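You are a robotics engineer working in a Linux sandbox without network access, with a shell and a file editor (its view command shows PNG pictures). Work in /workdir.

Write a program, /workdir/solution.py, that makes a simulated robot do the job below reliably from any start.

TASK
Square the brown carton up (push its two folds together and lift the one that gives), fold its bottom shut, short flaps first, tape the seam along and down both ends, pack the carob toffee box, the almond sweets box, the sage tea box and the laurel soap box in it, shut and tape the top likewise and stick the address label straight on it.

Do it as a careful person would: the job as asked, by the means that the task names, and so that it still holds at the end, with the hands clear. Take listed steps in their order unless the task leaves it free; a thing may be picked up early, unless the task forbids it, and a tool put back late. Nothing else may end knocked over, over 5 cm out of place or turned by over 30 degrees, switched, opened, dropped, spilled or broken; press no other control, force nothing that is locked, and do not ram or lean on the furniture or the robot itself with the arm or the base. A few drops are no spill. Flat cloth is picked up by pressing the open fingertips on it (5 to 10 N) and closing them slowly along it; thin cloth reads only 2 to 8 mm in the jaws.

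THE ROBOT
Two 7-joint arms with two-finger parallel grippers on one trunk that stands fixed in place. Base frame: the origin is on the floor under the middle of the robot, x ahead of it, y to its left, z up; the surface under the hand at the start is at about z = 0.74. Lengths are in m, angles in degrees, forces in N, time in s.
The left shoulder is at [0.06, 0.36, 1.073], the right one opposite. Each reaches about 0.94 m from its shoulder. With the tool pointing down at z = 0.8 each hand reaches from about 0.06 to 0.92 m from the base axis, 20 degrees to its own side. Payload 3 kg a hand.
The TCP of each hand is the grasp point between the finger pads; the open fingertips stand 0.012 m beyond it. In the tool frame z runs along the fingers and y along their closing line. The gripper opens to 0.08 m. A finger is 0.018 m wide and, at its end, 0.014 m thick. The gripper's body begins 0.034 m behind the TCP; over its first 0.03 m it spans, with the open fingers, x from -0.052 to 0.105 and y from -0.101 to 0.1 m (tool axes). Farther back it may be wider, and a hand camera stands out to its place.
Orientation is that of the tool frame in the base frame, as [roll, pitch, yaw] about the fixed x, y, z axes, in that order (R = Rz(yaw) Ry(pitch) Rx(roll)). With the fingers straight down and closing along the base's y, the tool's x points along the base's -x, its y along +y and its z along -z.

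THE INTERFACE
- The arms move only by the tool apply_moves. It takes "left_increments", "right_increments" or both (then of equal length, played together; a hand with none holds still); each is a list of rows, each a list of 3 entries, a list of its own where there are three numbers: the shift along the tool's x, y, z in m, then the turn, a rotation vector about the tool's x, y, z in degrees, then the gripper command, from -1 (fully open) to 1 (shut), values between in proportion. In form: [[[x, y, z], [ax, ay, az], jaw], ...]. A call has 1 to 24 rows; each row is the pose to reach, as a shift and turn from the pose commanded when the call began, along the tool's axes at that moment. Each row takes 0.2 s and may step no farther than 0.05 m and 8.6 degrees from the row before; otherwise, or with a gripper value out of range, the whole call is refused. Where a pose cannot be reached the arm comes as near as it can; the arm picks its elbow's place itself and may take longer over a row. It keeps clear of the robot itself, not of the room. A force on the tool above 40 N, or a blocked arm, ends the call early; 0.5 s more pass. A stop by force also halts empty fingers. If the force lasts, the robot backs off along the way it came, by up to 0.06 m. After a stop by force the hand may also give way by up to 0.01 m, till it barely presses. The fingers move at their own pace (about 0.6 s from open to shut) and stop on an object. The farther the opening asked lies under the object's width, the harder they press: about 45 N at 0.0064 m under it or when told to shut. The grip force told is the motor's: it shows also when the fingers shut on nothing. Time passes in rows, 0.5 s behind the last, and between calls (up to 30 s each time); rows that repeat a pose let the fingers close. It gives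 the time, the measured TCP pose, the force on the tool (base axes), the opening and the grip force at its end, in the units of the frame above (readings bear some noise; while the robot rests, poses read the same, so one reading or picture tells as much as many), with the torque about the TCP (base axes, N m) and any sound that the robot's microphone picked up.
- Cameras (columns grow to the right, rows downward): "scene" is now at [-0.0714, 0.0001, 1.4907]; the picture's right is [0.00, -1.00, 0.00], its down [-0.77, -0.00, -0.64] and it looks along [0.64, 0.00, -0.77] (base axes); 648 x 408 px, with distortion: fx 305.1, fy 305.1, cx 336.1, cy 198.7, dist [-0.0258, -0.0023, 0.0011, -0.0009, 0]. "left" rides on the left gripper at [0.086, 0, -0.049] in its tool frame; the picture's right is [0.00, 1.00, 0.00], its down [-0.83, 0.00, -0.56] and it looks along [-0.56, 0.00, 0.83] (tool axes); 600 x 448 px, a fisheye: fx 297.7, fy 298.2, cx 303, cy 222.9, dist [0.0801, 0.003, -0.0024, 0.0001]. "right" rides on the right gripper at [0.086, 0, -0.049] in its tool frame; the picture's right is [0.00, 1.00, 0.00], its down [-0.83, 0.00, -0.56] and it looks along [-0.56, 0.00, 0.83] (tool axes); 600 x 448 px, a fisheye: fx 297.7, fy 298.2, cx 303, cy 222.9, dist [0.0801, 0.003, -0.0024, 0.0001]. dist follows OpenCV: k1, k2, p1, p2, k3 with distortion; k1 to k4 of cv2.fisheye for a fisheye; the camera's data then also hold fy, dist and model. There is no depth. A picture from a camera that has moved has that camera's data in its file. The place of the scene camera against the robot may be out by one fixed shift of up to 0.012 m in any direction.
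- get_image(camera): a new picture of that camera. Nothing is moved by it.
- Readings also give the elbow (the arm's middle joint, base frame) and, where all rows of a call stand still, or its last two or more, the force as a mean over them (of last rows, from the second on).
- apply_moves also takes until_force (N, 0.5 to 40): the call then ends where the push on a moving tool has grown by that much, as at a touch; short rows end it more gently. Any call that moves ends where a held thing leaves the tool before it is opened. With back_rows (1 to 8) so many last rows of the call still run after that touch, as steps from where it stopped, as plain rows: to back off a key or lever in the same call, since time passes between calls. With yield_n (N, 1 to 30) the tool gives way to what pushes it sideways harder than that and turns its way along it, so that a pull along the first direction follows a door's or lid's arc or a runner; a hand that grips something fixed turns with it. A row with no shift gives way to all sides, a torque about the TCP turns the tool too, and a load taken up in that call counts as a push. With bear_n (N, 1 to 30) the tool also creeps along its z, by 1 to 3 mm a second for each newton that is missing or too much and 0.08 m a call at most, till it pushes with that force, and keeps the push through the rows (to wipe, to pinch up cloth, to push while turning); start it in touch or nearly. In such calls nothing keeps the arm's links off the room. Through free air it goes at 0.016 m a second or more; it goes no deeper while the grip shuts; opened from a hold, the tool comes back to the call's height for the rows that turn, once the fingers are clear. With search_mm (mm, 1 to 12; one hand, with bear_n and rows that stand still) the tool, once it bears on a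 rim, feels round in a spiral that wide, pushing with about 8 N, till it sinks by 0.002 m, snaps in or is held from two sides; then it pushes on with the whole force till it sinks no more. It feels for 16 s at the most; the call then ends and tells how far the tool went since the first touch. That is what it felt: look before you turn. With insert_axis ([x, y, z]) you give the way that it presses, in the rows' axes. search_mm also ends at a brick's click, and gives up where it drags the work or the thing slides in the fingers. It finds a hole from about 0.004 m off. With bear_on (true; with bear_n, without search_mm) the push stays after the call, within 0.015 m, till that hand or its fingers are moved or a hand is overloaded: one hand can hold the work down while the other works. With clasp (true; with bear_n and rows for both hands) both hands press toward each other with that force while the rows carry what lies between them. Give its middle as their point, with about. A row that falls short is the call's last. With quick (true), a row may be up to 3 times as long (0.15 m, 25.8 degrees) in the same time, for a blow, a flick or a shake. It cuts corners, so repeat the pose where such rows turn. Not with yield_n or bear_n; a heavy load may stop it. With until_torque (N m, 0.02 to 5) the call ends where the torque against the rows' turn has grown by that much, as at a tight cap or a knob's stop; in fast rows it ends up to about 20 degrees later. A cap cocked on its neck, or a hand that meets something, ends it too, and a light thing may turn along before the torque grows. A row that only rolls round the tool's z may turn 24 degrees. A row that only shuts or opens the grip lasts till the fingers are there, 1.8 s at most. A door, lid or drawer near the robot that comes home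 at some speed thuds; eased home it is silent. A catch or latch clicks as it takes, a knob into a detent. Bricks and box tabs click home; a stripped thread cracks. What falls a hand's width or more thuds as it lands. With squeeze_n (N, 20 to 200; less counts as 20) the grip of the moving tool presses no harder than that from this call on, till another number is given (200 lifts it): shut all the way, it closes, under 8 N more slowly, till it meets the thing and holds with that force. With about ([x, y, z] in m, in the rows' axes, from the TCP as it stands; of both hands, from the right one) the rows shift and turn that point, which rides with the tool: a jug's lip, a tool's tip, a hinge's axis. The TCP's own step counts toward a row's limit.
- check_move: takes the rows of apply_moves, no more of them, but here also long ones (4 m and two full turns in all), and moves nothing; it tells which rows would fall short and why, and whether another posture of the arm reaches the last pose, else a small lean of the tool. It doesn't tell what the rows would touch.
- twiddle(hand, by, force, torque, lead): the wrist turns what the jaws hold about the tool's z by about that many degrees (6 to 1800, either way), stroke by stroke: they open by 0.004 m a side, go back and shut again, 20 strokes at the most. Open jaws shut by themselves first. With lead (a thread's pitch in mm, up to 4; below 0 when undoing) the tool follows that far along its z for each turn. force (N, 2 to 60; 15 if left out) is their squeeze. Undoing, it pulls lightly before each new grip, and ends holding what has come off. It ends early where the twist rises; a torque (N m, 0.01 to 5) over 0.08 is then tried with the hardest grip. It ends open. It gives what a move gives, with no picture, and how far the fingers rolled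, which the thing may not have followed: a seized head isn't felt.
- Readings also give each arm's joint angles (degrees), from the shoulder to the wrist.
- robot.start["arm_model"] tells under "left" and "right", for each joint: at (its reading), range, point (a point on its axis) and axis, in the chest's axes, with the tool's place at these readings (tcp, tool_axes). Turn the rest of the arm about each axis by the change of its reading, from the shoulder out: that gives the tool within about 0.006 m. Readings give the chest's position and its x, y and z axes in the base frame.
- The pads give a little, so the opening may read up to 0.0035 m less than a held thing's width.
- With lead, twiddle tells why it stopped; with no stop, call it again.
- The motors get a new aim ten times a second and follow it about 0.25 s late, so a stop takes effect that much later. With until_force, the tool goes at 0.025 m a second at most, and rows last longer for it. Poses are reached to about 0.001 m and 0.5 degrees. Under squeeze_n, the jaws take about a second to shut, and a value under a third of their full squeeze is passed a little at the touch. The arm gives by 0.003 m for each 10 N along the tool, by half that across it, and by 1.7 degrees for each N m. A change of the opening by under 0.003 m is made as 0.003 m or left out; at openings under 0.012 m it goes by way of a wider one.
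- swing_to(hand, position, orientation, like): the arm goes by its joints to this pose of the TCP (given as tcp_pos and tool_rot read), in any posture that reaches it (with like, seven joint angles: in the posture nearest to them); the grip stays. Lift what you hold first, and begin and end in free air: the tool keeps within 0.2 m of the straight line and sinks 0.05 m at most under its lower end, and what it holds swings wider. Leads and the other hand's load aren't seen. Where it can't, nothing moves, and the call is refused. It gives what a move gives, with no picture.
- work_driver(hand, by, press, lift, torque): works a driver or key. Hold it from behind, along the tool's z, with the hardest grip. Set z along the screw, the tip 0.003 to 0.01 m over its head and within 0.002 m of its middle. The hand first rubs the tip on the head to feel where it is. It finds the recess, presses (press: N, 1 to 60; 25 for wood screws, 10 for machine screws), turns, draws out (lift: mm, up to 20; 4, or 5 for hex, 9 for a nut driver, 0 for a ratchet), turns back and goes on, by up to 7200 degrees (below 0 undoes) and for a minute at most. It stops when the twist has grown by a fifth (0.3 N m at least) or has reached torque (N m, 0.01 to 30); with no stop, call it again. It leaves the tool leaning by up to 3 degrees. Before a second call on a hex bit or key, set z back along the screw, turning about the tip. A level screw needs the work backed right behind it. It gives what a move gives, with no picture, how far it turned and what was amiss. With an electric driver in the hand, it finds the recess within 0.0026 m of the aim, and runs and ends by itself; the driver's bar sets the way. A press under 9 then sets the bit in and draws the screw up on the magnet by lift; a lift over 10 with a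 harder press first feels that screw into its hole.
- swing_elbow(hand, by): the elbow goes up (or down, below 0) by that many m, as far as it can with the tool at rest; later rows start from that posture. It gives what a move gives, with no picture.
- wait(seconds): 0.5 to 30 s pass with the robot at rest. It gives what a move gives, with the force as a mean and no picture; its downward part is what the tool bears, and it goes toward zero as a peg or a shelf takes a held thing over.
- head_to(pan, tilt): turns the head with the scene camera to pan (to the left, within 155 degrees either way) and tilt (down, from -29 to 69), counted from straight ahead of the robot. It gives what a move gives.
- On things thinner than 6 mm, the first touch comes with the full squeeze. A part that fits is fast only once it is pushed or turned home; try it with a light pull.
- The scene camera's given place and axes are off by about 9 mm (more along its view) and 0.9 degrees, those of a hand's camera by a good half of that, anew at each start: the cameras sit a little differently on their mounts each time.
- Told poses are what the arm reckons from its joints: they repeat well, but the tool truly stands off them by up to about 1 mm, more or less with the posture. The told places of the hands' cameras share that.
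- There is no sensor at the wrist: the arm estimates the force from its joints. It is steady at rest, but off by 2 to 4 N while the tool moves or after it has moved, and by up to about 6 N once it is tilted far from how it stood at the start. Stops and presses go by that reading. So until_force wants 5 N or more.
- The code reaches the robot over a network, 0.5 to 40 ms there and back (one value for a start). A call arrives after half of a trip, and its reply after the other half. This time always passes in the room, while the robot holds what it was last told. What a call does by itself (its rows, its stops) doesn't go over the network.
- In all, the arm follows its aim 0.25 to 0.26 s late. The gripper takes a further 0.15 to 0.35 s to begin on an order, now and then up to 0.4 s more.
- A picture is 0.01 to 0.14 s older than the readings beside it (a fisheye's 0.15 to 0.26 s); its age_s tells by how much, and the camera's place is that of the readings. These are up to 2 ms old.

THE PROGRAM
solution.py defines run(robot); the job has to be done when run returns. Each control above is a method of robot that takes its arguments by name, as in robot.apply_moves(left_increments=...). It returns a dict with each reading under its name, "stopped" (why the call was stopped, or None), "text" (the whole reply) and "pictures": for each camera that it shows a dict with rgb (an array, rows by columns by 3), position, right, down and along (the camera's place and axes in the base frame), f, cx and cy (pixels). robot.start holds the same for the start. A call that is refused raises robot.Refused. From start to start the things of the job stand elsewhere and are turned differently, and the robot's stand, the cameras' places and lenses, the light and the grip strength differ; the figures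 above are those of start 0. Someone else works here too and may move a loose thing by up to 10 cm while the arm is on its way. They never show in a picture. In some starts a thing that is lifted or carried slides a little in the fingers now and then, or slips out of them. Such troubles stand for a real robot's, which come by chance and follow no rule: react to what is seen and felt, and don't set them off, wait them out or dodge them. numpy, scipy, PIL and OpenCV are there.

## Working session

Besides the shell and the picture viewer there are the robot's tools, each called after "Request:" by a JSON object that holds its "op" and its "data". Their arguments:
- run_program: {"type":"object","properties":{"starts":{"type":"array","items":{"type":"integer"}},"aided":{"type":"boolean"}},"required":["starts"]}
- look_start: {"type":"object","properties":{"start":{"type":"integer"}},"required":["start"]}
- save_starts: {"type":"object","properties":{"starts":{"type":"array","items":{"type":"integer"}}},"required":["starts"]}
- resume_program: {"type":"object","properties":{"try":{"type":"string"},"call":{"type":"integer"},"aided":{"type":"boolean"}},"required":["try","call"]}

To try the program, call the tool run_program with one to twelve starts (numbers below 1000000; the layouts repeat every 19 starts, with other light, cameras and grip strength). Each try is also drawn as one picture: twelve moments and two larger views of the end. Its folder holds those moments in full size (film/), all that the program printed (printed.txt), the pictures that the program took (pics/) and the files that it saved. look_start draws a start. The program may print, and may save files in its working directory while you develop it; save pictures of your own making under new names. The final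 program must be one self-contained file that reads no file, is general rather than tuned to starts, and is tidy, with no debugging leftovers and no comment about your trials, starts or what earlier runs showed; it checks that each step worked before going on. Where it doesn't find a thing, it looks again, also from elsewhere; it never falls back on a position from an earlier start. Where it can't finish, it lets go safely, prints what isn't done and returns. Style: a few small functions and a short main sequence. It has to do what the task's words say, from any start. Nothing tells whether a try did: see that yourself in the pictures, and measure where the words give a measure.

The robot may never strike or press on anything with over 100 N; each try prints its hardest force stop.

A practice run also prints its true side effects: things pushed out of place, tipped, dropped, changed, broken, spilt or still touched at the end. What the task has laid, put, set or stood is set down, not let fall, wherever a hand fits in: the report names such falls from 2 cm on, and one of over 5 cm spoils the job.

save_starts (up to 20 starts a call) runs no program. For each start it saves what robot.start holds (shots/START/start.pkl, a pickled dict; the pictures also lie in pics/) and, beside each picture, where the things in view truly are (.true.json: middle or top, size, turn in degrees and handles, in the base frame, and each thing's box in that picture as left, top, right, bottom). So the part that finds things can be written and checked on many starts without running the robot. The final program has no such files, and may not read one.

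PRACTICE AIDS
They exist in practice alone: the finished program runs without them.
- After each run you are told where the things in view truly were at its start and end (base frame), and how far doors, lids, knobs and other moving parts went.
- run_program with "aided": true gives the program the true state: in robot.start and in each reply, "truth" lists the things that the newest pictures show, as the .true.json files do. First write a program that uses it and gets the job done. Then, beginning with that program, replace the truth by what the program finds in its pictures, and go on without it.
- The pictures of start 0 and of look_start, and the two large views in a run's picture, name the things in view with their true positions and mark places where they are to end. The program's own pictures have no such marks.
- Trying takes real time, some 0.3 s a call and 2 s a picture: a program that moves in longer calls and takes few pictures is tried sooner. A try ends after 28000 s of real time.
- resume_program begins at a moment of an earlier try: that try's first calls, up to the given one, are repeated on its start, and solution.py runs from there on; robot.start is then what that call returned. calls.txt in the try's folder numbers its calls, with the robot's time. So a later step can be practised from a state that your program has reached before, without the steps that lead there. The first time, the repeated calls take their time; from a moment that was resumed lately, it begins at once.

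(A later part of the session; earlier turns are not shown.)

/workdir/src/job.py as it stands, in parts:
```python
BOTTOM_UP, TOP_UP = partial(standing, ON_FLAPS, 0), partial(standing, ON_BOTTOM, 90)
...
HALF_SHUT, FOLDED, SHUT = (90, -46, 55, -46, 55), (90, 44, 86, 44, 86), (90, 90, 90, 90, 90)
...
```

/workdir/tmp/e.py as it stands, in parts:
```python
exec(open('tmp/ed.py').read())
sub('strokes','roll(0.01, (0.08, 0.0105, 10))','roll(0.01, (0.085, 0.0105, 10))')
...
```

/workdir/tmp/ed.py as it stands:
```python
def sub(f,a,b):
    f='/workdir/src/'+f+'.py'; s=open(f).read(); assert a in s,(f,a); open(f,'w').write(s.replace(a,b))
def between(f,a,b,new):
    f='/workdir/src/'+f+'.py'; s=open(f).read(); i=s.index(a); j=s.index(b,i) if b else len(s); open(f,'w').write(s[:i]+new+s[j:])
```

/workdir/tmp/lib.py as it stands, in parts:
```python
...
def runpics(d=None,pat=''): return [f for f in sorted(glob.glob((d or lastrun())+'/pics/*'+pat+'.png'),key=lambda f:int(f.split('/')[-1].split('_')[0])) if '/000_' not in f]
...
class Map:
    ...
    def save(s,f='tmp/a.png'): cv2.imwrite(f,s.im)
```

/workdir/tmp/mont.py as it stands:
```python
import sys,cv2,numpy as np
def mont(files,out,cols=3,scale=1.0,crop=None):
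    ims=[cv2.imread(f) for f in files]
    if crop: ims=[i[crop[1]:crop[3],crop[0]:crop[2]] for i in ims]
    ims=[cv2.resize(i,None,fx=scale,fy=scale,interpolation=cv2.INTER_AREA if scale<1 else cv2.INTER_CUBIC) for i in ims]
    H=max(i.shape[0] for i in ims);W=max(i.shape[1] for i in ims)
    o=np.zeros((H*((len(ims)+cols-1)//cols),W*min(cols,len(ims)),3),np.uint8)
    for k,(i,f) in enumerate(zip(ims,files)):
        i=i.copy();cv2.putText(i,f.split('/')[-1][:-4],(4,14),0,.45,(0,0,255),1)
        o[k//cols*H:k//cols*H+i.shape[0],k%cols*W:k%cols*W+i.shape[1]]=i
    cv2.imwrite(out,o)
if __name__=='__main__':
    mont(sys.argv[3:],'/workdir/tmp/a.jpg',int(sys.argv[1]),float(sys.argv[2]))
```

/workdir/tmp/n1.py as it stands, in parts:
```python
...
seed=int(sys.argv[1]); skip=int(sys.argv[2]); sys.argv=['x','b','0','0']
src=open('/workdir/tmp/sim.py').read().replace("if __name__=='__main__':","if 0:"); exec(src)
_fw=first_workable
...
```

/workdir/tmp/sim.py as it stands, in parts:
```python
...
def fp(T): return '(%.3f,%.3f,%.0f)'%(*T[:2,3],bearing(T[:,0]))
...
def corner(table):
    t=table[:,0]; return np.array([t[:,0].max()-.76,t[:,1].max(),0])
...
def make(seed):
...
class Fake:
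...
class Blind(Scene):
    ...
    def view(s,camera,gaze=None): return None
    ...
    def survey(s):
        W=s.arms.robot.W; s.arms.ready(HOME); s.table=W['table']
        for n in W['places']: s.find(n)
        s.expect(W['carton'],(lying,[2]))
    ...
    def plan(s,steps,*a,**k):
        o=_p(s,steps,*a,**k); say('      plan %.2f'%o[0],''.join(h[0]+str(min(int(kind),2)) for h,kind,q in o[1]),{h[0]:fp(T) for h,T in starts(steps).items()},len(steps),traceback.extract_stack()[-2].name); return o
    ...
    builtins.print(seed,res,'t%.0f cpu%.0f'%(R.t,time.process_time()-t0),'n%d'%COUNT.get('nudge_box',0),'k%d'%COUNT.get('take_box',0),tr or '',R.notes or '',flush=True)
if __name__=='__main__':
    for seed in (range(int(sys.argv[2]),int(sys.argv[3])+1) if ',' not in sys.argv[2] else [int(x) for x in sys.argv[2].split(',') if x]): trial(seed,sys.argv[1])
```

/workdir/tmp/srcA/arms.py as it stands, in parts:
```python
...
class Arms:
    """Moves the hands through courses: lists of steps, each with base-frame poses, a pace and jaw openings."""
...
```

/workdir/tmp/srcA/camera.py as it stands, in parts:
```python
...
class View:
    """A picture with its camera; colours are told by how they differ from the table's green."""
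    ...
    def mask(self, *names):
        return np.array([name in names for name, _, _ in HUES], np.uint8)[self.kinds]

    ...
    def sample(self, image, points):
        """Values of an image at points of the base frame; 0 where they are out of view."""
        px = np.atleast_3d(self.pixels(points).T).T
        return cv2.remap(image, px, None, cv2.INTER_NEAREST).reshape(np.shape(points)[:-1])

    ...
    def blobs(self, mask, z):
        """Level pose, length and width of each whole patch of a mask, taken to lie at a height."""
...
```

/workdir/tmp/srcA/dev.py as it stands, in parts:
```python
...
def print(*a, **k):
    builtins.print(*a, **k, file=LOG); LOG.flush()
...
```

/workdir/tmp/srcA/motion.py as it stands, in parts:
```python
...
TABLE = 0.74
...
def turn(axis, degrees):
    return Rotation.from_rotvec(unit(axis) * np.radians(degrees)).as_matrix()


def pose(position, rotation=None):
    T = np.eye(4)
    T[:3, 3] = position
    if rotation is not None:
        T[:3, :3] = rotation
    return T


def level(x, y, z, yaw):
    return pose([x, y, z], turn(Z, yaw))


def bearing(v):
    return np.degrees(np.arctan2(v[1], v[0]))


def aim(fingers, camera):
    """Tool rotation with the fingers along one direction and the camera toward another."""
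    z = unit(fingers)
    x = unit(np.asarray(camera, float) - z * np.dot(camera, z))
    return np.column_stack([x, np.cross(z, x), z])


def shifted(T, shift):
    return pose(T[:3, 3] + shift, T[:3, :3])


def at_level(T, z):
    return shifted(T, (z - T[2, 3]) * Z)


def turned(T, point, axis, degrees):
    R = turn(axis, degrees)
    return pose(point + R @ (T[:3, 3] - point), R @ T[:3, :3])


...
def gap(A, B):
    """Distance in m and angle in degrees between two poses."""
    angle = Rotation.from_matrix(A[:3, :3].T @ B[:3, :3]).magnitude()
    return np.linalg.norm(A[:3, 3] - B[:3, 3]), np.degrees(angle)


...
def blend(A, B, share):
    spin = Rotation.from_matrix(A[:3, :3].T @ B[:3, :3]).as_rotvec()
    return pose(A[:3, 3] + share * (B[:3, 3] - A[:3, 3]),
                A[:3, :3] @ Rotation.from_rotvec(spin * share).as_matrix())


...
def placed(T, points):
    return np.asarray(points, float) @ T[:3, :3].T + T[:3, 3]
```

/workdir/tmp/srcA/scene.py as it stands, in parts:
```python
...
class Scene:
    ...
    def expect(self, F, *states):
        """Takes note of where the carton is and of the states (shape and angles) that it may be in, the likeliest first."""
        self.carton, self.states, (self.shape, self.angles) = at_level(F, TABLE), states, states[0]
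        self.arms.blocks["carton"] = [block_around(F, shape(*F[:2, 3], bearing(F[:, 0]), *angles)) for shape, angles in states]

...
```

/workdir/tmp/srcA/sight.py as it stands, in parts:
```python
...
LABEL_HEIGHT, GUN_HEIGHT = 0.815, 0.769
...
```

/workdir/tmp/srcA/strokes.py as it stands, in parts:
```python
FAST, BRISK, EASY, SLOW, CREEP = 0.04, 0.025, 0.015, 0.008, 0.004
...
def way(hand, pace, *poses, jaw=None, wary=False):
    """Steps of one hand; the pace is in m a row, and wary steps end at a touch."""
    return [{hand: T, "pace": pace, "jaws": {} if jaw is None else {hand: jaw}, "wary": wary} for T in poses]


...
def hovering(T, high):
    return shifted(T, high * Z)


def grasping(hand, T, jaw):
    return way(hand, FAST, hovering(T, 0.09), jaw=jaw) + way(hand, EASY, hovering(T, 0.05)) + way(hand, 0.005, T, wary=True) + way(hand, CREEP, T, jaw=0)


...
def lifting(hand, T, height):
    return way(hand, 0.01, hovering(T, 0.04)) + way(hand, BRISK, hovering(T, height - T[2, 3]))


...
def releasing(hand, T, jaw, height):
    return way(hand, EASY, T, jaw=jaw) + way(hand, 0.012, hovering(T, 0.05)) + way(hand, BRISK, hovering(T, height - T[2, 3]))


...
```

View /workdir/runs/097_start84/film.png

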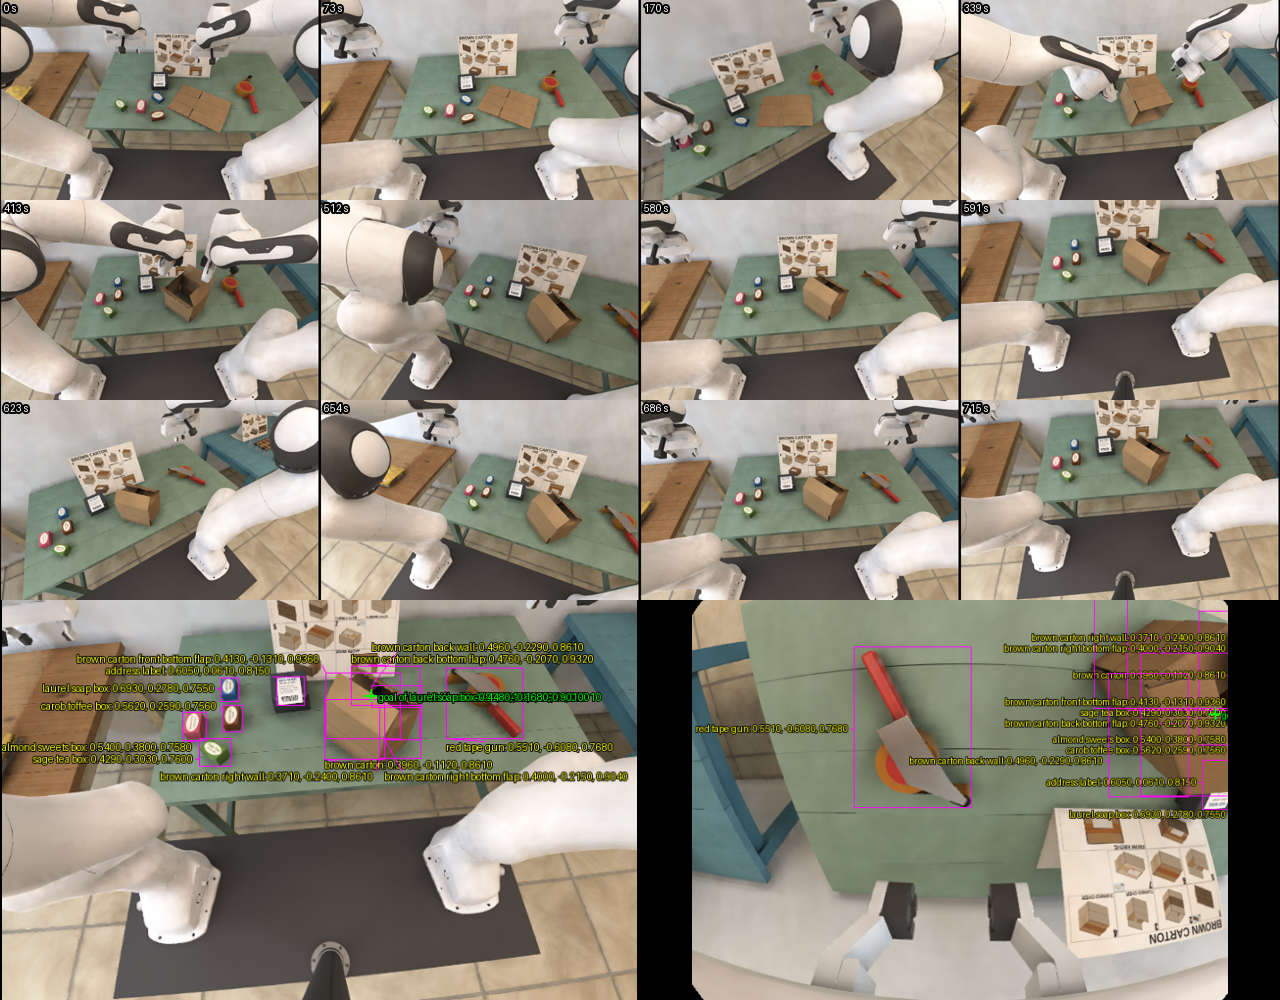

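```bash
cd /workdir; grep -n "GRIP\b" src/*.py | head; sed -n '/^ROLLER\|^GRIP/,/^LABEL_GRIPS/p' src/strokes.py; sed -n '/^def find_gun/,/^def /p' src/sight.py;  sed -n '/^def handle_distances/,/^def /p' src/sight.py; grep -n "^def \|^class \|^    def " src/camera.py src/sight.py
```

```text
src/job.py:23:    grips = box_grips(scene.places[name]) if name in BOXES else [scene.places[name] @ GRIP]
src/job.py:287:        self.arms, self.C, self.lean, self.grip, self.rest = arms, C, lean, GRIP, None
src/strokes.py:201:GRIP = pose([-0.024, -0.017, 0.004], aim(turn(Y, -6) @ -Z, -X))
src/strokes.py:206:    above, behind, braced = (G @ pose(shift) @ GRIP for shift in ([0.06, 0, 0.17], -0.011 * X, 0.004 * X))
src/strokes.py:217:def taping(C, lean, grip=GRIP):
src/strokes.py:242:    balls[:, :3] = placed(np.linalg.inv(GRIP), balls[:, :3])
ROLLER = np.array([0.142, -0.049, 0])
GRIP = pose([-0.024, -0.017, 0.004], aim(turn(Y, -6) @ -Z, -X))


def taking_gun(G):
    """The right hand looks at the tape gun from above, then takes its handle with a fingertip up against the roll, which braces the grip."""
    above, behind, braced = (G @ pose(shift) @ GRIP for shift in ([0.06, 0, 0.17], -0.011 * X, 0.004 * X))
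    return (way("right", FAST, above, jaw=0.06) + grasping("right", behind, 0.06)[:3] + way("right", 0.002, braced, jaw=0.03)
            + way("right", CREEP, braced, jaw=0) + lifting("right", braced, 0.97))


def gunning(C, grip, pace, *places):
    """Steps with the gun's roller at places (along the seam, above it, forward lean of the handle)."""
    spins = [turn(Y, lean) @ np.column_stack([-Z, -X, Y]) for _, _, lean in places]
    return way("right", pace, *(C @ pose([s, 0, h] - R @ ROLLER, R) @ grip for (s, h, _), R in zip(places, spins)))


def taping(C, lean, grip=GRIP):
    """The stages of laying a strip up one end, along the seam and down the other end, while the left hand holds the carton."""
    def left(pace, s, *places):
        return way("left", pace, *(leaning(C, [s, n, h], turn(Z, 30) @ -X, 18, FINGER) for n, h in places), jaw=0.08)

    roll = partial(gunning, C, grip)
    return dict(
        near=left(EASY, 0.065, (-0.008, 0.12), (-0.008, 0.02)) + left(0.005, 0.065, (-0.004, -0.006))
        + roll(EASY, (-0.145, 0.1, 0), (-0.145, -0.01, 0), (-0.14, -0.044, 0)),
        before=roll(CREEP, (-0.13, -0.044, 0)),
        up=roll(0.003, (-0.11, -0.024, 0)),
        rim=roll(0.006, (-0.11, -0.008, 0)),
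        onto=roll(0.006, (-0.11, 0.019, 0), (-0.103, 0.022, 0), (-0.092, 0.021, 0)),
        start=roll(0.006, (-0.07, 0.0105, 0)),
        along=left(BRISK, 0.065, (-0.004, 0.02), (-0.2, 0.05)) + roll(0.01, (0.085, 0.0105, 10)),
        over=left(FAST, -0.065, (-0.2, 0.06), (-0.05, 0.05)) + left(EASY, -0.065, (0, 0.03), (0, 0.01)) + left(CREEP, -0.065, (0, -0.005))
        + roll(0.006, (0.1, 0.01, 30), (0.112, 0.015, 48), (0.122, 0.003, lean), (0.123, -0.012, lean)) + roll(CREEP, (0.121, -0.012, lean)),
        down=roll(0.003, (0.108, -0.037, lean)),
        cut=roll(CREEP, (0.11, -0.047, 56), (0.111, -0.047, 47), (0.113, -0.047, 40)),
        away=roll(EASY, (0.14, -0.045, 38), (0.15, 0.1, 20)) + left(EASY, -0.065, (0, 0.12)))


def gun_balls():
    middles = [(-0.135, -0.017), (-0.09, -0.017), (0.01, 0.009), (0.064, 0.009), (0.037, 0.036), (0.037, -0.018), (0.095, -0.02), (0.128, -0.036)]
    balls = np.array([[x, y, 0, 0.031 if x > 0 else 0.022] for x, y in middles])
    balls[:, :3] = placed(np.linalg.inv(GRIP), balls[:, :3])
    return np.vstack([HAND_BALLS, balls])


def carrying(hand, C, goal, square=90):
    """The hands pinch the short flaps, pull the tube square and slide it to a goal."""
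    def pinch(share, height=0.053):
        along = SIDE[hand] * turn(Z, square + share * (91 - square)) @ X
        return leaning(blend(C, goal, share), SIDE[hand] * LONG * X + 0.05 * along + height * Z, along, 10)

    track = [pinch(share) for share in np.linspace(0, 1, 2 + int(gap(C, goal)[1] / 6))]
    return (way(hand, FAST, pinch(0, 0.13), jaw=0.04) + way(hand, EASY, track[0]) + way(hand, EASY, track[0], jaw=0)
            + way(hand, 0.011, *track[1:]) + way(hand, EASY, track[-1], jaw=0.03) + way(hand, FAST, pinch(1, 0.13)))


LABEL_GRIPS = [level(0, 0, 0, roll) for roll in (0, 180)]
def find_gun(view):
    """The tape gun lying on its side, known by its round red hub and its red handle."""
    red = view.mask("red")
    for hub, a, b in view.blobs(red, GUN_HEIGHT + 0.026):
        if 0.058 < b <= a < 0.082:
            points = view.at_height(view.rays(np.argwhere(cv2.erode(red, np.ones((2, 2))))[:, ::-1] - 0.5), GUN_HEIGHT + 0.005) - hub[:3, 3]
            points = points[np.abs(np.hypot(*points.T[:2]) - 0.13) < 0.06, :2]
            if len(points) > 30:
                middle = np.median(points, 0)
                yaw = bearing(-middle) - np.degrees(np.arcsin(0.026 / np.linalg.norm(middle)))
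                return level(*hub[:2, 3], GUN_HEIGHT, yaw) @ pose([-0.037, -0.009, 0])


def handle_distances(view):
def handle_distances(view):
    """How far three stretches of the held tape gun's handle are from the hand's camera, by how wide they look."""
    r, g, b = view.rgb.transpose(2, 0, 1)
    parts = cv2.connectedComponents(((r > 1.45 * np.maximum(g, b)) & (g < 1.3 * b + 4)).astype(np.uint8))[1]
    widths = np.sum(parts[40:280] == max(1, parts[200, 303]), axis=1).reshape(3, -1)
    return 0.022 * view.lens[0, 0] / (1 + np.median(widths, 1))


def find_strip(view, C):
src/camera.py:9:def nudge(values):
src/camera.py:13:class View:
src/camera.py:16:    def __init__(self, shot, camera, mount=np.eye(4)):
src/camera.py:34:    def mask(self, *names):
src/camera.py:37:    def pixels(self, points):
src/camera.py:43:    def rays(self, pixels):
src/camera.py:49:    def at_height(self, rays, z):
src/camera.py:54:    def sample(self, image, points):
src/camera.py:59:    def outline(self, hue):
src/camera.py:77:    def blobs(self, mask, z):
src/camera.py:91:def silhouette_misses(solids, eye, rays):
src/camera.py:102:def fit(misses, guess, spread, scales=(12, 3, 1)):
src/camera.py:119:def panels(T, square, upper=(0, 0, 0, 0), lower=0):
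src/camera.py:134:def lying(x, y, yaw, square):
src/camera.py:140:def standing(z, lower, x, y, yaw, square, *upper):
src/camera.py:145:def on_end(x, y, yaw):
src/sight.py:9:def white_patches(view, z, length, width, slack):
src/sight.py:16:def find_box(view, name, slack=0.16, floor=TABLE):
src/sight.py:26:def find_label(view, slack=0.12):
src/sight.py:34:def match_label(view, near):
src/sight.py:36:    def rim(out):
src/sight.py:48:def find_label_grip(view, tool, grip):
src/sight.py:58:def find_gun(view):
src/sight.py:71:def handle_distances(view):
src/sight.py:79:def find_strip(view, C):
src/sight.py:85:def patches(mask, grain):
src/sight.py:92:def find_table(view):
src/sight.py:98:def inside(table, point):
src/sight.py:102:def find_leaflet(view, table):
src/sight.py:114:def fit_carton(views, shape, guess, spread):
src/sight.py:116:    def misses(values, edges):
src/sight.py:129:def find_flat(views):
src/sight.py:148:def camera_mounts(views, places):
src/sight.py:154:    def mounts(values):
src/sight.py:157:    def misses(values):
```

```bash
cd /workdir; python3 tmp/mont.py 2 1 runs/097_start84/pics/546_right.png runs/097_start84/pics/531_scene.png; ls runs/097_start84/pics | grep -v json | tr '\n' ' ' | cut -c1-2500
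```

```text
000_left.png 000_right.png 000_scene.png 008_scene.png 009_scene.png 013_scene.png 016_scene.png 019_scene.png 022_scene.png 025_left.png 029_left.png 032_left.png 036_left.png 040_left.png 047_right.png 050_right.png 054_right.png 057_right.png 061_right.png 070_scene.png 071_scene.png 075_scene.png 078_scene.png 081_scene.png 094_left.png 112_left.png 119_left.png 123_left.png 140_left.png 146_left.png 154_left.png 160_left.png 177_scene.png 183_left.png 184_right.png 186_scene.png 194_left.png 195_right.png 196_scene.png 202_left.png 203_right.png 204_scene.png 214_left.png 215_right.png 216_scene.png 220_left.png 221_right.png 222_scene.png 232_left.png 233_right.png 234_scene.png 240_left.png 241_right.png 242_scene.png 254_left.png 255_right.png 256_scene.png 260_left.png 261_right.png 262_scene.png 270_left.png 271_right.png 272_scene.png 278_left.png 279_right.png 280_scene.png 284_left.png 285_right.png 286_scene.png 290_left.png 291_right.png 292_scene.png 297_left.png 298_right.png 299_scene.png 303_left.png 304_right.png 305_scene.png 311_left.png 312_right.png 313_scene.png 319_left.png 320_right.png 321_scene.png 329_left.png 330_right.png 331_scene.png 335_right.png 341_right.png 344_right.png 353_scene.png 357_scene.png 360_scene.png 363_scene.png 366_scene.png 371_left.png 374_left.png 377_right.png 380_right.png 389_scene.png 393_scene.png 396_scene.png 399_scene.png 402_scene.png 405_left.png 408_left.png 411_right.png 414_right.png 422_scene.png 426_scene.png 429_scene.png 432_scene.png 435_scene.png 438_left.png 441_left.png 444_right.png 447_right.png 455_scene.png 459_scene.png 462_scene.png 465_scene.png 468_scene.png 471_left.png 474_left.png 477_right.png 480_right.png 488_scene.png 492_scene.png 495_scene.png 498_scene.png 501_scene.png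 504_left.png 507_left.png 510_right.png 513_right.png 521_scene.png 525_scene.png 528_scene.png 531_scene.png 534_scene.png 537_left.png 540_left.png 543_right.png 546_right.png 
```

```bash
cd /workdir; python3 tmp/mont.py 2 1 runs/097_start84/pics/546_right.png runs/097_start84/pics/531_scene.png runs/097_start84/pics/335_right.png runs/097_start84/pics/344_right.png; sed -n 1,90p src/camera.py; sed -n 315,345p runs/097_start84/calls.txt | tr '\n' ';'
```

```text
CAMERAS = (*HANDS, "scene")
HUES = [("table", 0, 0), ("grey", 0.15, 0.08), ("grey", 0.07, 0.2), ("grey", 0.2, -0.04), ("card", 0.36, -0.2), ("orange", 0.54, -0.62),
        ("red", 1.1, 0.02), ("red", 0.8, 0.03), ("carob toffee box", 0.57, -0.28), ("almond sweets box", 0.75, 0.25),
        ("laurel soap box", -0.27, 0.42), ("sage tea box", -0.1, -0.45)]


def nudge(values):
    return pose(values[:3], Rotation.from_rotvec(values[3:]).as_matrix())


class View:
    """A picture with its camera; colours are told by how they differ from the table's green."""

    def __init__(self, shot, camera, mount=np.eye(4)):
        axes = np.column_stack([shot["right"], shot["down"], shot["along"]])
        self.camera = camera
        self.told = pose(shot["position"], Rotation.from_matrix(axes).as_matrix())
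        self.pose = self.told @ mount
        self.lens = np.array([[shot["f"], 0, shot["cx"]], [0, shot.get("fy", shot["f"]), shot["cy"]], [0, 0, 1]], float)
        self.dist = np.array(shot.get("dist", [0] * 5), float)
        self.model = cv2.fisheye if shot.get("model") == "fisheye" else cv2
        self.rgb = cv2.GaussianBlur(np.asarray(shot["rgb"], np.float32), (0, 0), 0.6)
        logs = np.log(self.rgb + 8)
        hue = logs[..., ::2] - logs[..., 1:2]
        green = (hue.sum(-1) < -0.15) & (hue[..., 0] < 0.04) & (hue[..., 1] < 0.06)
        self.green = np.median(logs[green], 0) if green.any() else logs.mean((0, 1))
        self.light = (logs - self.green).min(-1)
        hue = hue - (self.green[::2] - self.green[1])
        self.kinds = np.argmin([np.hypot(hue[..., 0] - r, hue[..., 1] - b) for _, r, b in HUES], 0)
        self.card = self.outline(hue)

    def mask(self, *names):
        return np.array([name in names for name, _, _ in HUES], np.uint8)[self.kinds]

    def pixels(self, points):
        local = (np.asarray(points, float) - self.pose[:3, 3]) @ self.pose[:3, :3]
        local[..., 2] = np.maximum(local[..., 2], 0.45 * np.linalg.norm(local[..., :2], axis=-1))
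        flat = self.model.projectPoints(local.reshape(-1, 1, 3), np.zeros(3), np.zeros(3), self.lens, self.dist)[0]
        return flat.reshape(*local.shape[:-1], 2).astype(np.float32)

    def rays(self, pixels):
        """Directions of pixels in the camera's axes."""
        flat = self.model.undistortPoints(np.asarray(pixels, float).reshape(-1, 1, 2), self.lens, self.dist).reshape(-1, 2)
        rays = np.column_stack([flat, np.ones(len(flat))])
        return rays / np.linalg.norm(rays, axis=1, keepdims=True)

    def at_height(self, rays, z):
        """Where rays meet a level plane."""
        rays, eye = rays @ self.pose[:3, :3].T, self.pose[:3, 3]
        return eye + rays * ((z - eye[2]) / np.minimum(rays[:, 2:], -0.05))

    def sample(self, image, points):
        """Values of an image at points of the base frame; 0 where they are out of view."""
        px = np.atleast_3d(self.pixels(points).T).T
        return cv2.remap(image, px, None, cv2.INTER_NEAREST).reshape(np.shape(points)[:-1])

    def outline(self, hue):
        """Rays, finer than a pixel, along which the table meets card."""
        table = cv2.medianBlur(self.mask("table"), 3)
        rows, columns = np.nonzero(table > cv2.erode(table, np.ones((3, 3))))
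        soft = cv2.GaussianBlur(table.astype(np.float32), (0, 0), 2)
        normal = np.column_stack([g[rows, columns] for g in np.gradient(soft)[::-1]])
        normal /= np.linalg.norm(normal, axis=1, keepdims=True) + 1e-9
        px = (np.column_stack([columns, rows])[:, None] + np.linspace(-5, 3, 17)[:, None] * normal[:, None]).astype(np.float32)[:30000]
        others = np.exp(self.green + [[0.36, 0, -0.2], [0.15, 0, 0.08]]) - 8
        across = np.cross(*others).astype(np.float32)
        profile = cv2.remap(self.rgb @ across / (across @ (np.exp(self.green) - 8)), px, None, cv2.INTER_LINEAR)[:, 4:]
        level = profile[:, -2:].mean(1, keepdims=True)
        within = cv2.remap(hue, px[:, :4], None, cv2.INTER_LINEAR).mean(1)
        good = (np.hypot(*(within - [0.31, -0.15]).T) < 0.108) & (level[:, 0] > 0.4) & (profile[:, 0] < 0.3 * level[:, 0])
        share = np.clip(profile / np.maximum(level, 0.1), -0.2, 1.2).sum(1, keepdims=True)
        found = (px[:, -1] + normal[:30000] * (0.25 - 0.5 * share))[good]
        return self.rays(found[::1 + len(found) // 400]) if len(found) else np.zeros((0, 3))

    def blobs(self, mask, z):
        """Level pose, length and width of each whole patch of a mask, taken to lie at a height."""
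        found = []
        for rim in cv2.findContours(mask, cv2.RETR_EXTERNAL, cv2.CHAIN_APPROX_NONE)[0]:
            if len(rim) < 20 or rim.min() < 2 or (rim.max(0) > np.array(mask.shape[::-1]) - 3).any():
                continue
            m = cv2.moments(cv2.convexHull((self.at_height(self.rays(rim), z)[:, :2] * 1000).astype(np.float32)))
            if m["m00"] > 200:
                spreads, axes = np.linalg.eigh(np.array([[m["mu20"], m["mu11"]], [m["mu11"], m["mu02"]]]) / m["m00"])
                middle = np.array([m["m10"], m["m01"]]) / m["m00"] / 1000
                found.append((level(*middle, z, bearing(axes[:, 1])), *(0.004 * np.sqrt(np.abs(spreads[::-1])))))
        return found


315 490.4 s apply_moves;316 494.0 s apply_moves;317 495.1 s apply_moves;318 496.2 s apply_moves;319 497.3 s wait;320 503.0 s apply_moves;321 504.2 s apply_moves;322 504.2 s get_image;323 507.8 s apply_moves;324 508.7 s apply_moves;325 509.7 s wait;326 509.7 s get_image;327 511.1 s head_to;328 512.1 s wait;329 512.1 s get_image;330 513.8 s head_to;331 514.8 s wait;332 514.8 s get_image;333 516.1 s head_to;334 517.2 s wait;335 517.2 s get_image;336 518.9 s apply_moves;337 521.7 s swing_to;338 522.4 s apply_moves;339 523.4 s wait;340 523.5 s get_image;341 526.2 s apply_moves;342 527.2 s wait;343 527.2 s get_image;344 529.3 s apply_moves;345 530.4 s wait;
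```

View /workdir/tmp/a.jpg

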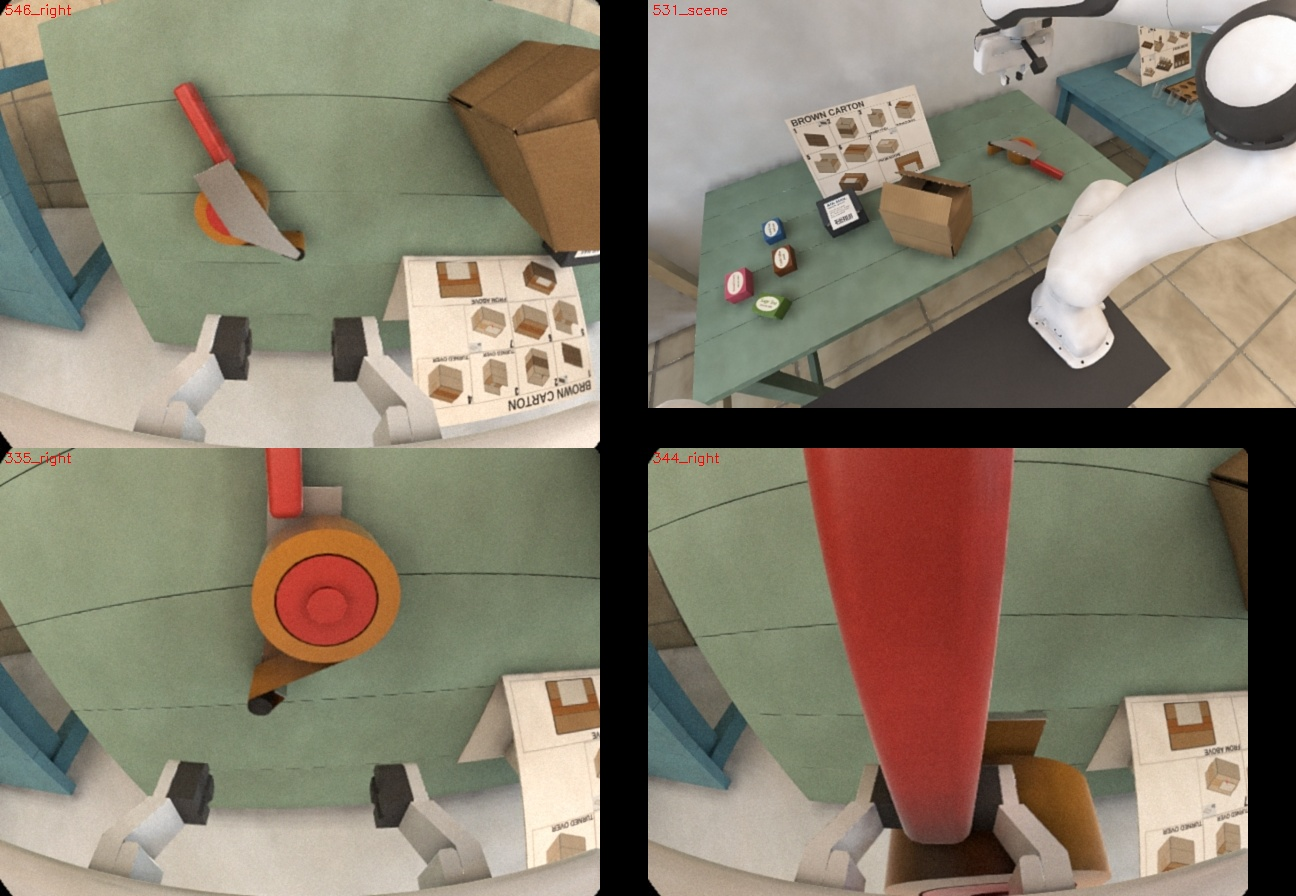

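```bash
cd /workdir; grep -n "^def " tmp/lib.py; cat > tmp/g1.py <<'EOF'
exec(open('/workdir/tmp/lib.py').read())
import json,glob
from PIL import Image
def V(f):
    d=json.load(open(f[:-4]+'.json')); d['rgb']=np.array(Image.open(f).convert('RGB')); return View(d,f[:-4].split('_')[-1])
G=level(.551,-.608,.768,24)
for n in ('546_right','531_scene','525_scene','543_right','534_scene'):
    v=V(f'runs/097_start84/pics/{n}.png'); red=v.mask('red')
    for T,a,b in v.blobs(red,.768+.008):
        if gap(T,G)[0]<.3: print(n,placed(np.linalg.inv(G),T[:3,3]).round(3),round(bearing(T[:,0])),round(a,3),round(b,3))
    if n=='546_right':
        for z in (.015,.029):
            P=np.array([[[x,y,z] for x in np.arange(-.17,.17,.0005)] for y in np.arange(.1,-.1,-.0005)]); im=np.dstack([v.sample(np.ascontiguousarray(v.rgb[...,k]),placed(G,P)) for k in range(3)])
            im[::40]=im[::40]*.5; im[:,20::40]*=.5; im[200]=255; im[:,340]=255; Image.fromarray(im.astype(np.uint8)).save('tmp/g%d.png'%(z*1000))
EOF
python3 tmp/g1.py; python3 tmp/mont.py 2 1 tmp/g15.png tmp/g29.png
```

```text
4:def shot(png):
6:def view(png): return View(shot(png),png[:-4].split('_')[-1])
7:def ortho(v,o,ex,ey,xr,yr,res=.0005,grid=.02):
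19:def lastrun(): return sorted(glob.glob('/workdir/runs/*'))[-1]
20:def runpics(d=None,pat=''): return [f for f in sorted(glob.glob((d or lastrun())+'/pics/*'+pat+'.png'),key=lambda f:int(f.split('/')[-1].split('_')[0])) if '/000_' not in f]
27:def dry(ql=None,qr=None):
33:def leaflet(x,y,yaw=0): return (pose([x,y,.74],turn(Z,yaw))@pose([.068,0,.133],turn(Y,27)),np.array([.003,.21,.15]))
34:def from_run(run,n):
37:def trace(a,h,steps,q=None):
44:def truth(n):
49:def err(P,t,off=0,mod=360):
53:def parts(L,q,path,blocks=()):
62:def why(L,path,blocks=(),count=400):
67:def duo(a,steps,blocks=(),count=300):
86:def restore(run,k,call=None):
93:def blame(a,steps,touched=('carton',)):
99:def pics(run):
546_right [ 0.047 -0.049  0.008] -158 0.059 0.021
546_right [-0.086  0.016  0.008] -156 0.134 0.033
531_scene [-0.092  0.04   0.008] -159 0.139 0.05
525_scene [-0.09   0.035  0.008] -159 0.14 0.052
525_scene [ 0.044 -0.048  0.008] -162 0.039 0.014
543_right [ 0.042 -0.06   0.008] -161 0.051 0.017
543_right [-0.079  0.03   0.008] -156 0.136 0.054
534_scene [-0.094  0.041  0.008] -160 0.142 0.053
534_scene [ 0.041 -0.044  0.008] -164 0.044 0.015
```

View /workdir/tmp/a.jpg

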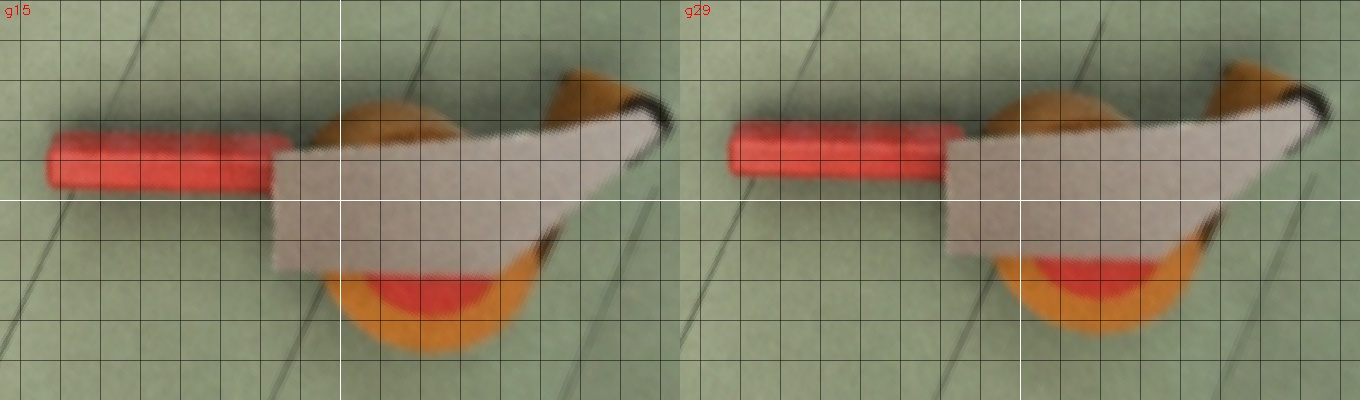

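```bash
cd /workdir; cat > tmp/e1.py <<'EOF'
exec(open('tmp/ed.py').read())
sub('sight','''def find_gun(view):
''','''def find_upturned_gun(view):
    """The tape gun lying the wrong way up, known by its red handle, the grey plate next to that and the roll under the plate."""
    plate = [[x, -0.012, -0.029] for x in np.linspace(-0.01, 0.07, 9)]
    roll = [[0.037, 0.009, -0.018] + 0.044 * turn(Z, a)[:, 0] for a in range(40, 141, 10)]
    for (handle, a, b), yaw in product(view.blobs(view.mask("red"), GUN_HEIGHT + 0.008), (0, 180)):
        G = at_level(handle, GUN_HEIGHT) @ level(0, 0, 0, yaw) @ pose([0.088, -0.017, 0], turn(X, 180))
        if 0.115 < a < 0.165 and b < 0.07 and view.sample(view.mask("grey"), placed(G, plate)).mean() > 0.6 \\
                and view.sample(view.mask("orange", "red"), placed(G, roll)).mean() > 0.3:
            return G


def find_gun(view):
''')
sub('sight','''                return level(*hub[:2, 3], GUN_HEIGHT, yaw) @ pose([-0.037, -0.009, 0])
''','''                return level(*hub[:2, 3], GUN_HEIGHT, yaw) @ pose([-0.037, -0.009, 0])
    return find_upturned_gun(view)
''')
sub('strokes','''def gunning(C''','''def on_nose(G, rise):
    """The tape gun with its handle raised from where it lies."""
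    return G @ turned(np.eye(4), [0.15, 0, -0.029], Y, rise)


def righting(G, goal, camera, round_by):
    """The right hand takes the upturned tape gun by the end of its handle, turns it round, stands it on its nose,
    and lays it down the right way up while the handle swivels between the fingers."""
    def grip(swivel):
        return pose([-0.125, -0.017, 0], turn(Y, -swivel) @ aim(-Z, camera * X))

    taken, leaned = G @ grip(180), on_nose(goal, 65) @ grip(180)
    up, hanging = at_level(taken, 1.12), at_level(leaned, 1.12)
    yaw = (bearing(-goal[:, 0]) - bearing(G[:, 0]) - round_by + 180) % 360 - 180 + round_by
    across = [pose(blend(up, hanging, share)[:3, 3], turn(Z, share * yaw) @ up[:3, :3]) for share in (0.33, 0.67, 1)]
    down = [on_nose(goal, rise) @ grip(swivel) for rise, swivel in ((57, 155), (45, 120), (30, 80), (15, 40), (0, 0))]
    return (way("right", FAST, shifted(taken, 0.04 * G[:3, 0] + 0.2 * Z), jaw=0.06) + grasping("right", taken, 0.06) + lifting("right", taken, 1.12)
            + way("right", EASY, *across, hanging, hovering(leaned, 0.03)) + way("right", 0.006, leaned, *down) + releasing("right", down[-1], 0.06, 0.95))


def gunning(C''')
EOF
python3 tmp/e1.py; cat > tmp/g2.py <<'EOF'
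exec(open('/workdir/tmp/lib.py').read())
import glob
G=level(.551,-.608,.768,24)
for f in runpics('runs/097_start84'):
    n=int(f.split('/')[-1].split('_')[0])
    if n>420: break
    F=find_upturned_gun(view(f))
    if F is not None or n>350: print(f[-14:],None if F is None else (placed(np.linalg.inv(G),F[:3,3]).round(3),round(bearing(F[:,0])),F[2,2].round()))
EOF
python3 tmp/g2.py
cat > tmp/g3.py <<'EOF'
import sys
sys.argv=['x','b','0','0']
exec(open('/workdir/tmp/sim.py').read().replace("if __name__=='__main__':","if 0:")); P=builtins.print
W,rng=make(8); R=Fake(W,rng,0,0); R.scene=type('S',(),dict(step='',shape=lying,busy=False)); arms=Arms(R); arms.keep_in_touch=lambda:None; sc=R.scene=Blind(arms); sc.survey(); sc.expect(level(.448,-.168,TABLE,-137),(BOTTOM_UP,FOLDED))
G=level(.551,-.608,GUN_HEIGHT,24)@pose([0,0,0],turn(X,180)); P(corner(sc.table),fp(sc.places['tape gun']))
for x,y in ((.55,-.55),(.45,-.65),(.65,-.6)):
  for yaw in range(-180,180,30):
    goal=level(x,y,GUN_HEIGHT,yaw); P(x,y,yaw,[round(float(arms.plan(righting(G,goal,c,r),['tape gun'])[0]),2) for c in (1,-1) for r in (90,-90)],flush=True)
EOF
OMP_NUM_THREADS=1 python3 tmp/g3.py
```

```text
/353_scene.png (array([ 0.025, -0.039,  0.001]), 32, np.float64(-1.0))
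/357_scene.png (array([ 0.024, -0.039,  0.001]), 30, np.float64(-1.0))
/360_scene.png None
/363_scene.png (array([ 0.02 , -0.032,  0.001]), 31, np.float64(-1.0))
/366_scene.png (array([ 0.02 , -0.035,  0.001]), 29, np.float64(-1.0))
s/371_left.png None
s/374_left.png None
/377_right.png None
/380_right.png (array([ 0.027, -0.055,  0.001]), 31, np.float64(-1.0))
/389_scene.png (array([ 0.018, -0.026,  0.001]), 29, np.float64(-1.0))
/393_scene.png (array([ 0.018, -0.024,  0.001]), 29, np.float64(-1.0))
/396_scene.png None
/399_scene.png (array([ 0.014, -0.02 ,  0.001]), 29, np.float64(-1.0))
/402_scene.png (array([ 0.013, -0.021,  0.001]), 28, np.float64(-1.0))
s/405_left.png None
s/408_left.png None
/411_right.png None
/414_right.png (array([ 0.02 , -0.044,  0.001]), 30, np.float64(-1.0))
[0.28  0.495 0.   ] (0.545,-0.537,-4)
0.55 -0.55 -180 [3.37, 3.37, -14.42, -14.42]
0.55 -0.55 -150 [3.59, 3.59, -1.35, -1.35]
0.55 -0.55 -120 [3.44, 3.44, -1.51, -1.51]
0.55 -0.55 -90 [3.18, 3.18, -16.19, -16.19]
0.55 -0.55 -60 [3.17, -83.31, -20.44, -60.45]
0.55 -0.55 -30 [-28.85, -104.82, -104.8, -100.77]
0.55 -0.55 0 [-53.48, -17.51, -1.17, -53.48]
0.55 -0.55 30 [-68.44, 2.99, -0.07, -53.89]
0.55 -0.55 60 [-109.18, 3.6, -0.07, -12.1]
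0.55 -0.55 90 [-109.96, 3.61, -0.07, -3.84]
0.55 -0.55 120 [3.49, 3.49, -1.99, -1.99]
0.55 -0.55 150 [-3.14, -3.14, -4.13, -4.13]
0.45 -0.65 -180 [3.61, 3.61, -1.92, -1.92]
0.45 -0.65 -150 [3.61, 3.61, -0.07, -0.07]
0.45 -0.65 -120 [3.61, 3.61, -2.62, -2.62]
0.45 -0.65 -90 [3.61, 3.61, -48.74, -48.74]
0.45 -0.65 -60 [3.54, -76.39, -68.98, -77.21]
0.45 -0.65 -30 [-107.28, -78.75, -37.28, -109.83]
0.45 -0.65 0 [-20.15, 2.97, -0.07, -58.17]
0.45 -0.65 30 [-123.87, 3.41, -0.07, -32.72]
0.45 -0.65 60 [-127.13, 3.61, -0.07, -6.28]
0.45 -0.65 90 [-123.41, 3.61, -0.07, -2.25]
0.45 -0.65 120 [3.45, 3.45, -0.61, -0.61]
0.45 -0.65 150 [3.39, 3.39, -0.61, -0.61]
0.65 -0.6 -180 [-79.2, -79.2, -83.97, -83.97]
0.65 -0.6 -150 [-6.17, -6.17, -12.16, -12.16]
0.65 -0.6 -120 [3.44, 3.44, -0.07, -0.07]
0.65 -0.6 -90 [3.61, 3.61, -17.92, -17.92]
0.65 -0.6 -60 [3.61, -105.12, -41.65, -41.65]
0.65 -0.6 -30 [-40.49, -88.97, -81.14, -91.85]
0.65 -0.6 0 [-52.36, -23.17, -5.41, -136.55]
0.65 -0.6 30 [-84.42, 3.02, 3.27, -62.36]
0.65 -0.6 60 [-94.9, 3.59, 3.12, -13.68]
0.65 -0.6 90 [-122.51, 3.39, 2.56, -10.05]
0.65 -0.6 120 [-50.06, -50.06, -180.41, -180.41]
0.65 -0.6 150 [-109.45, -109.45, -111.38, -111.38]
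```

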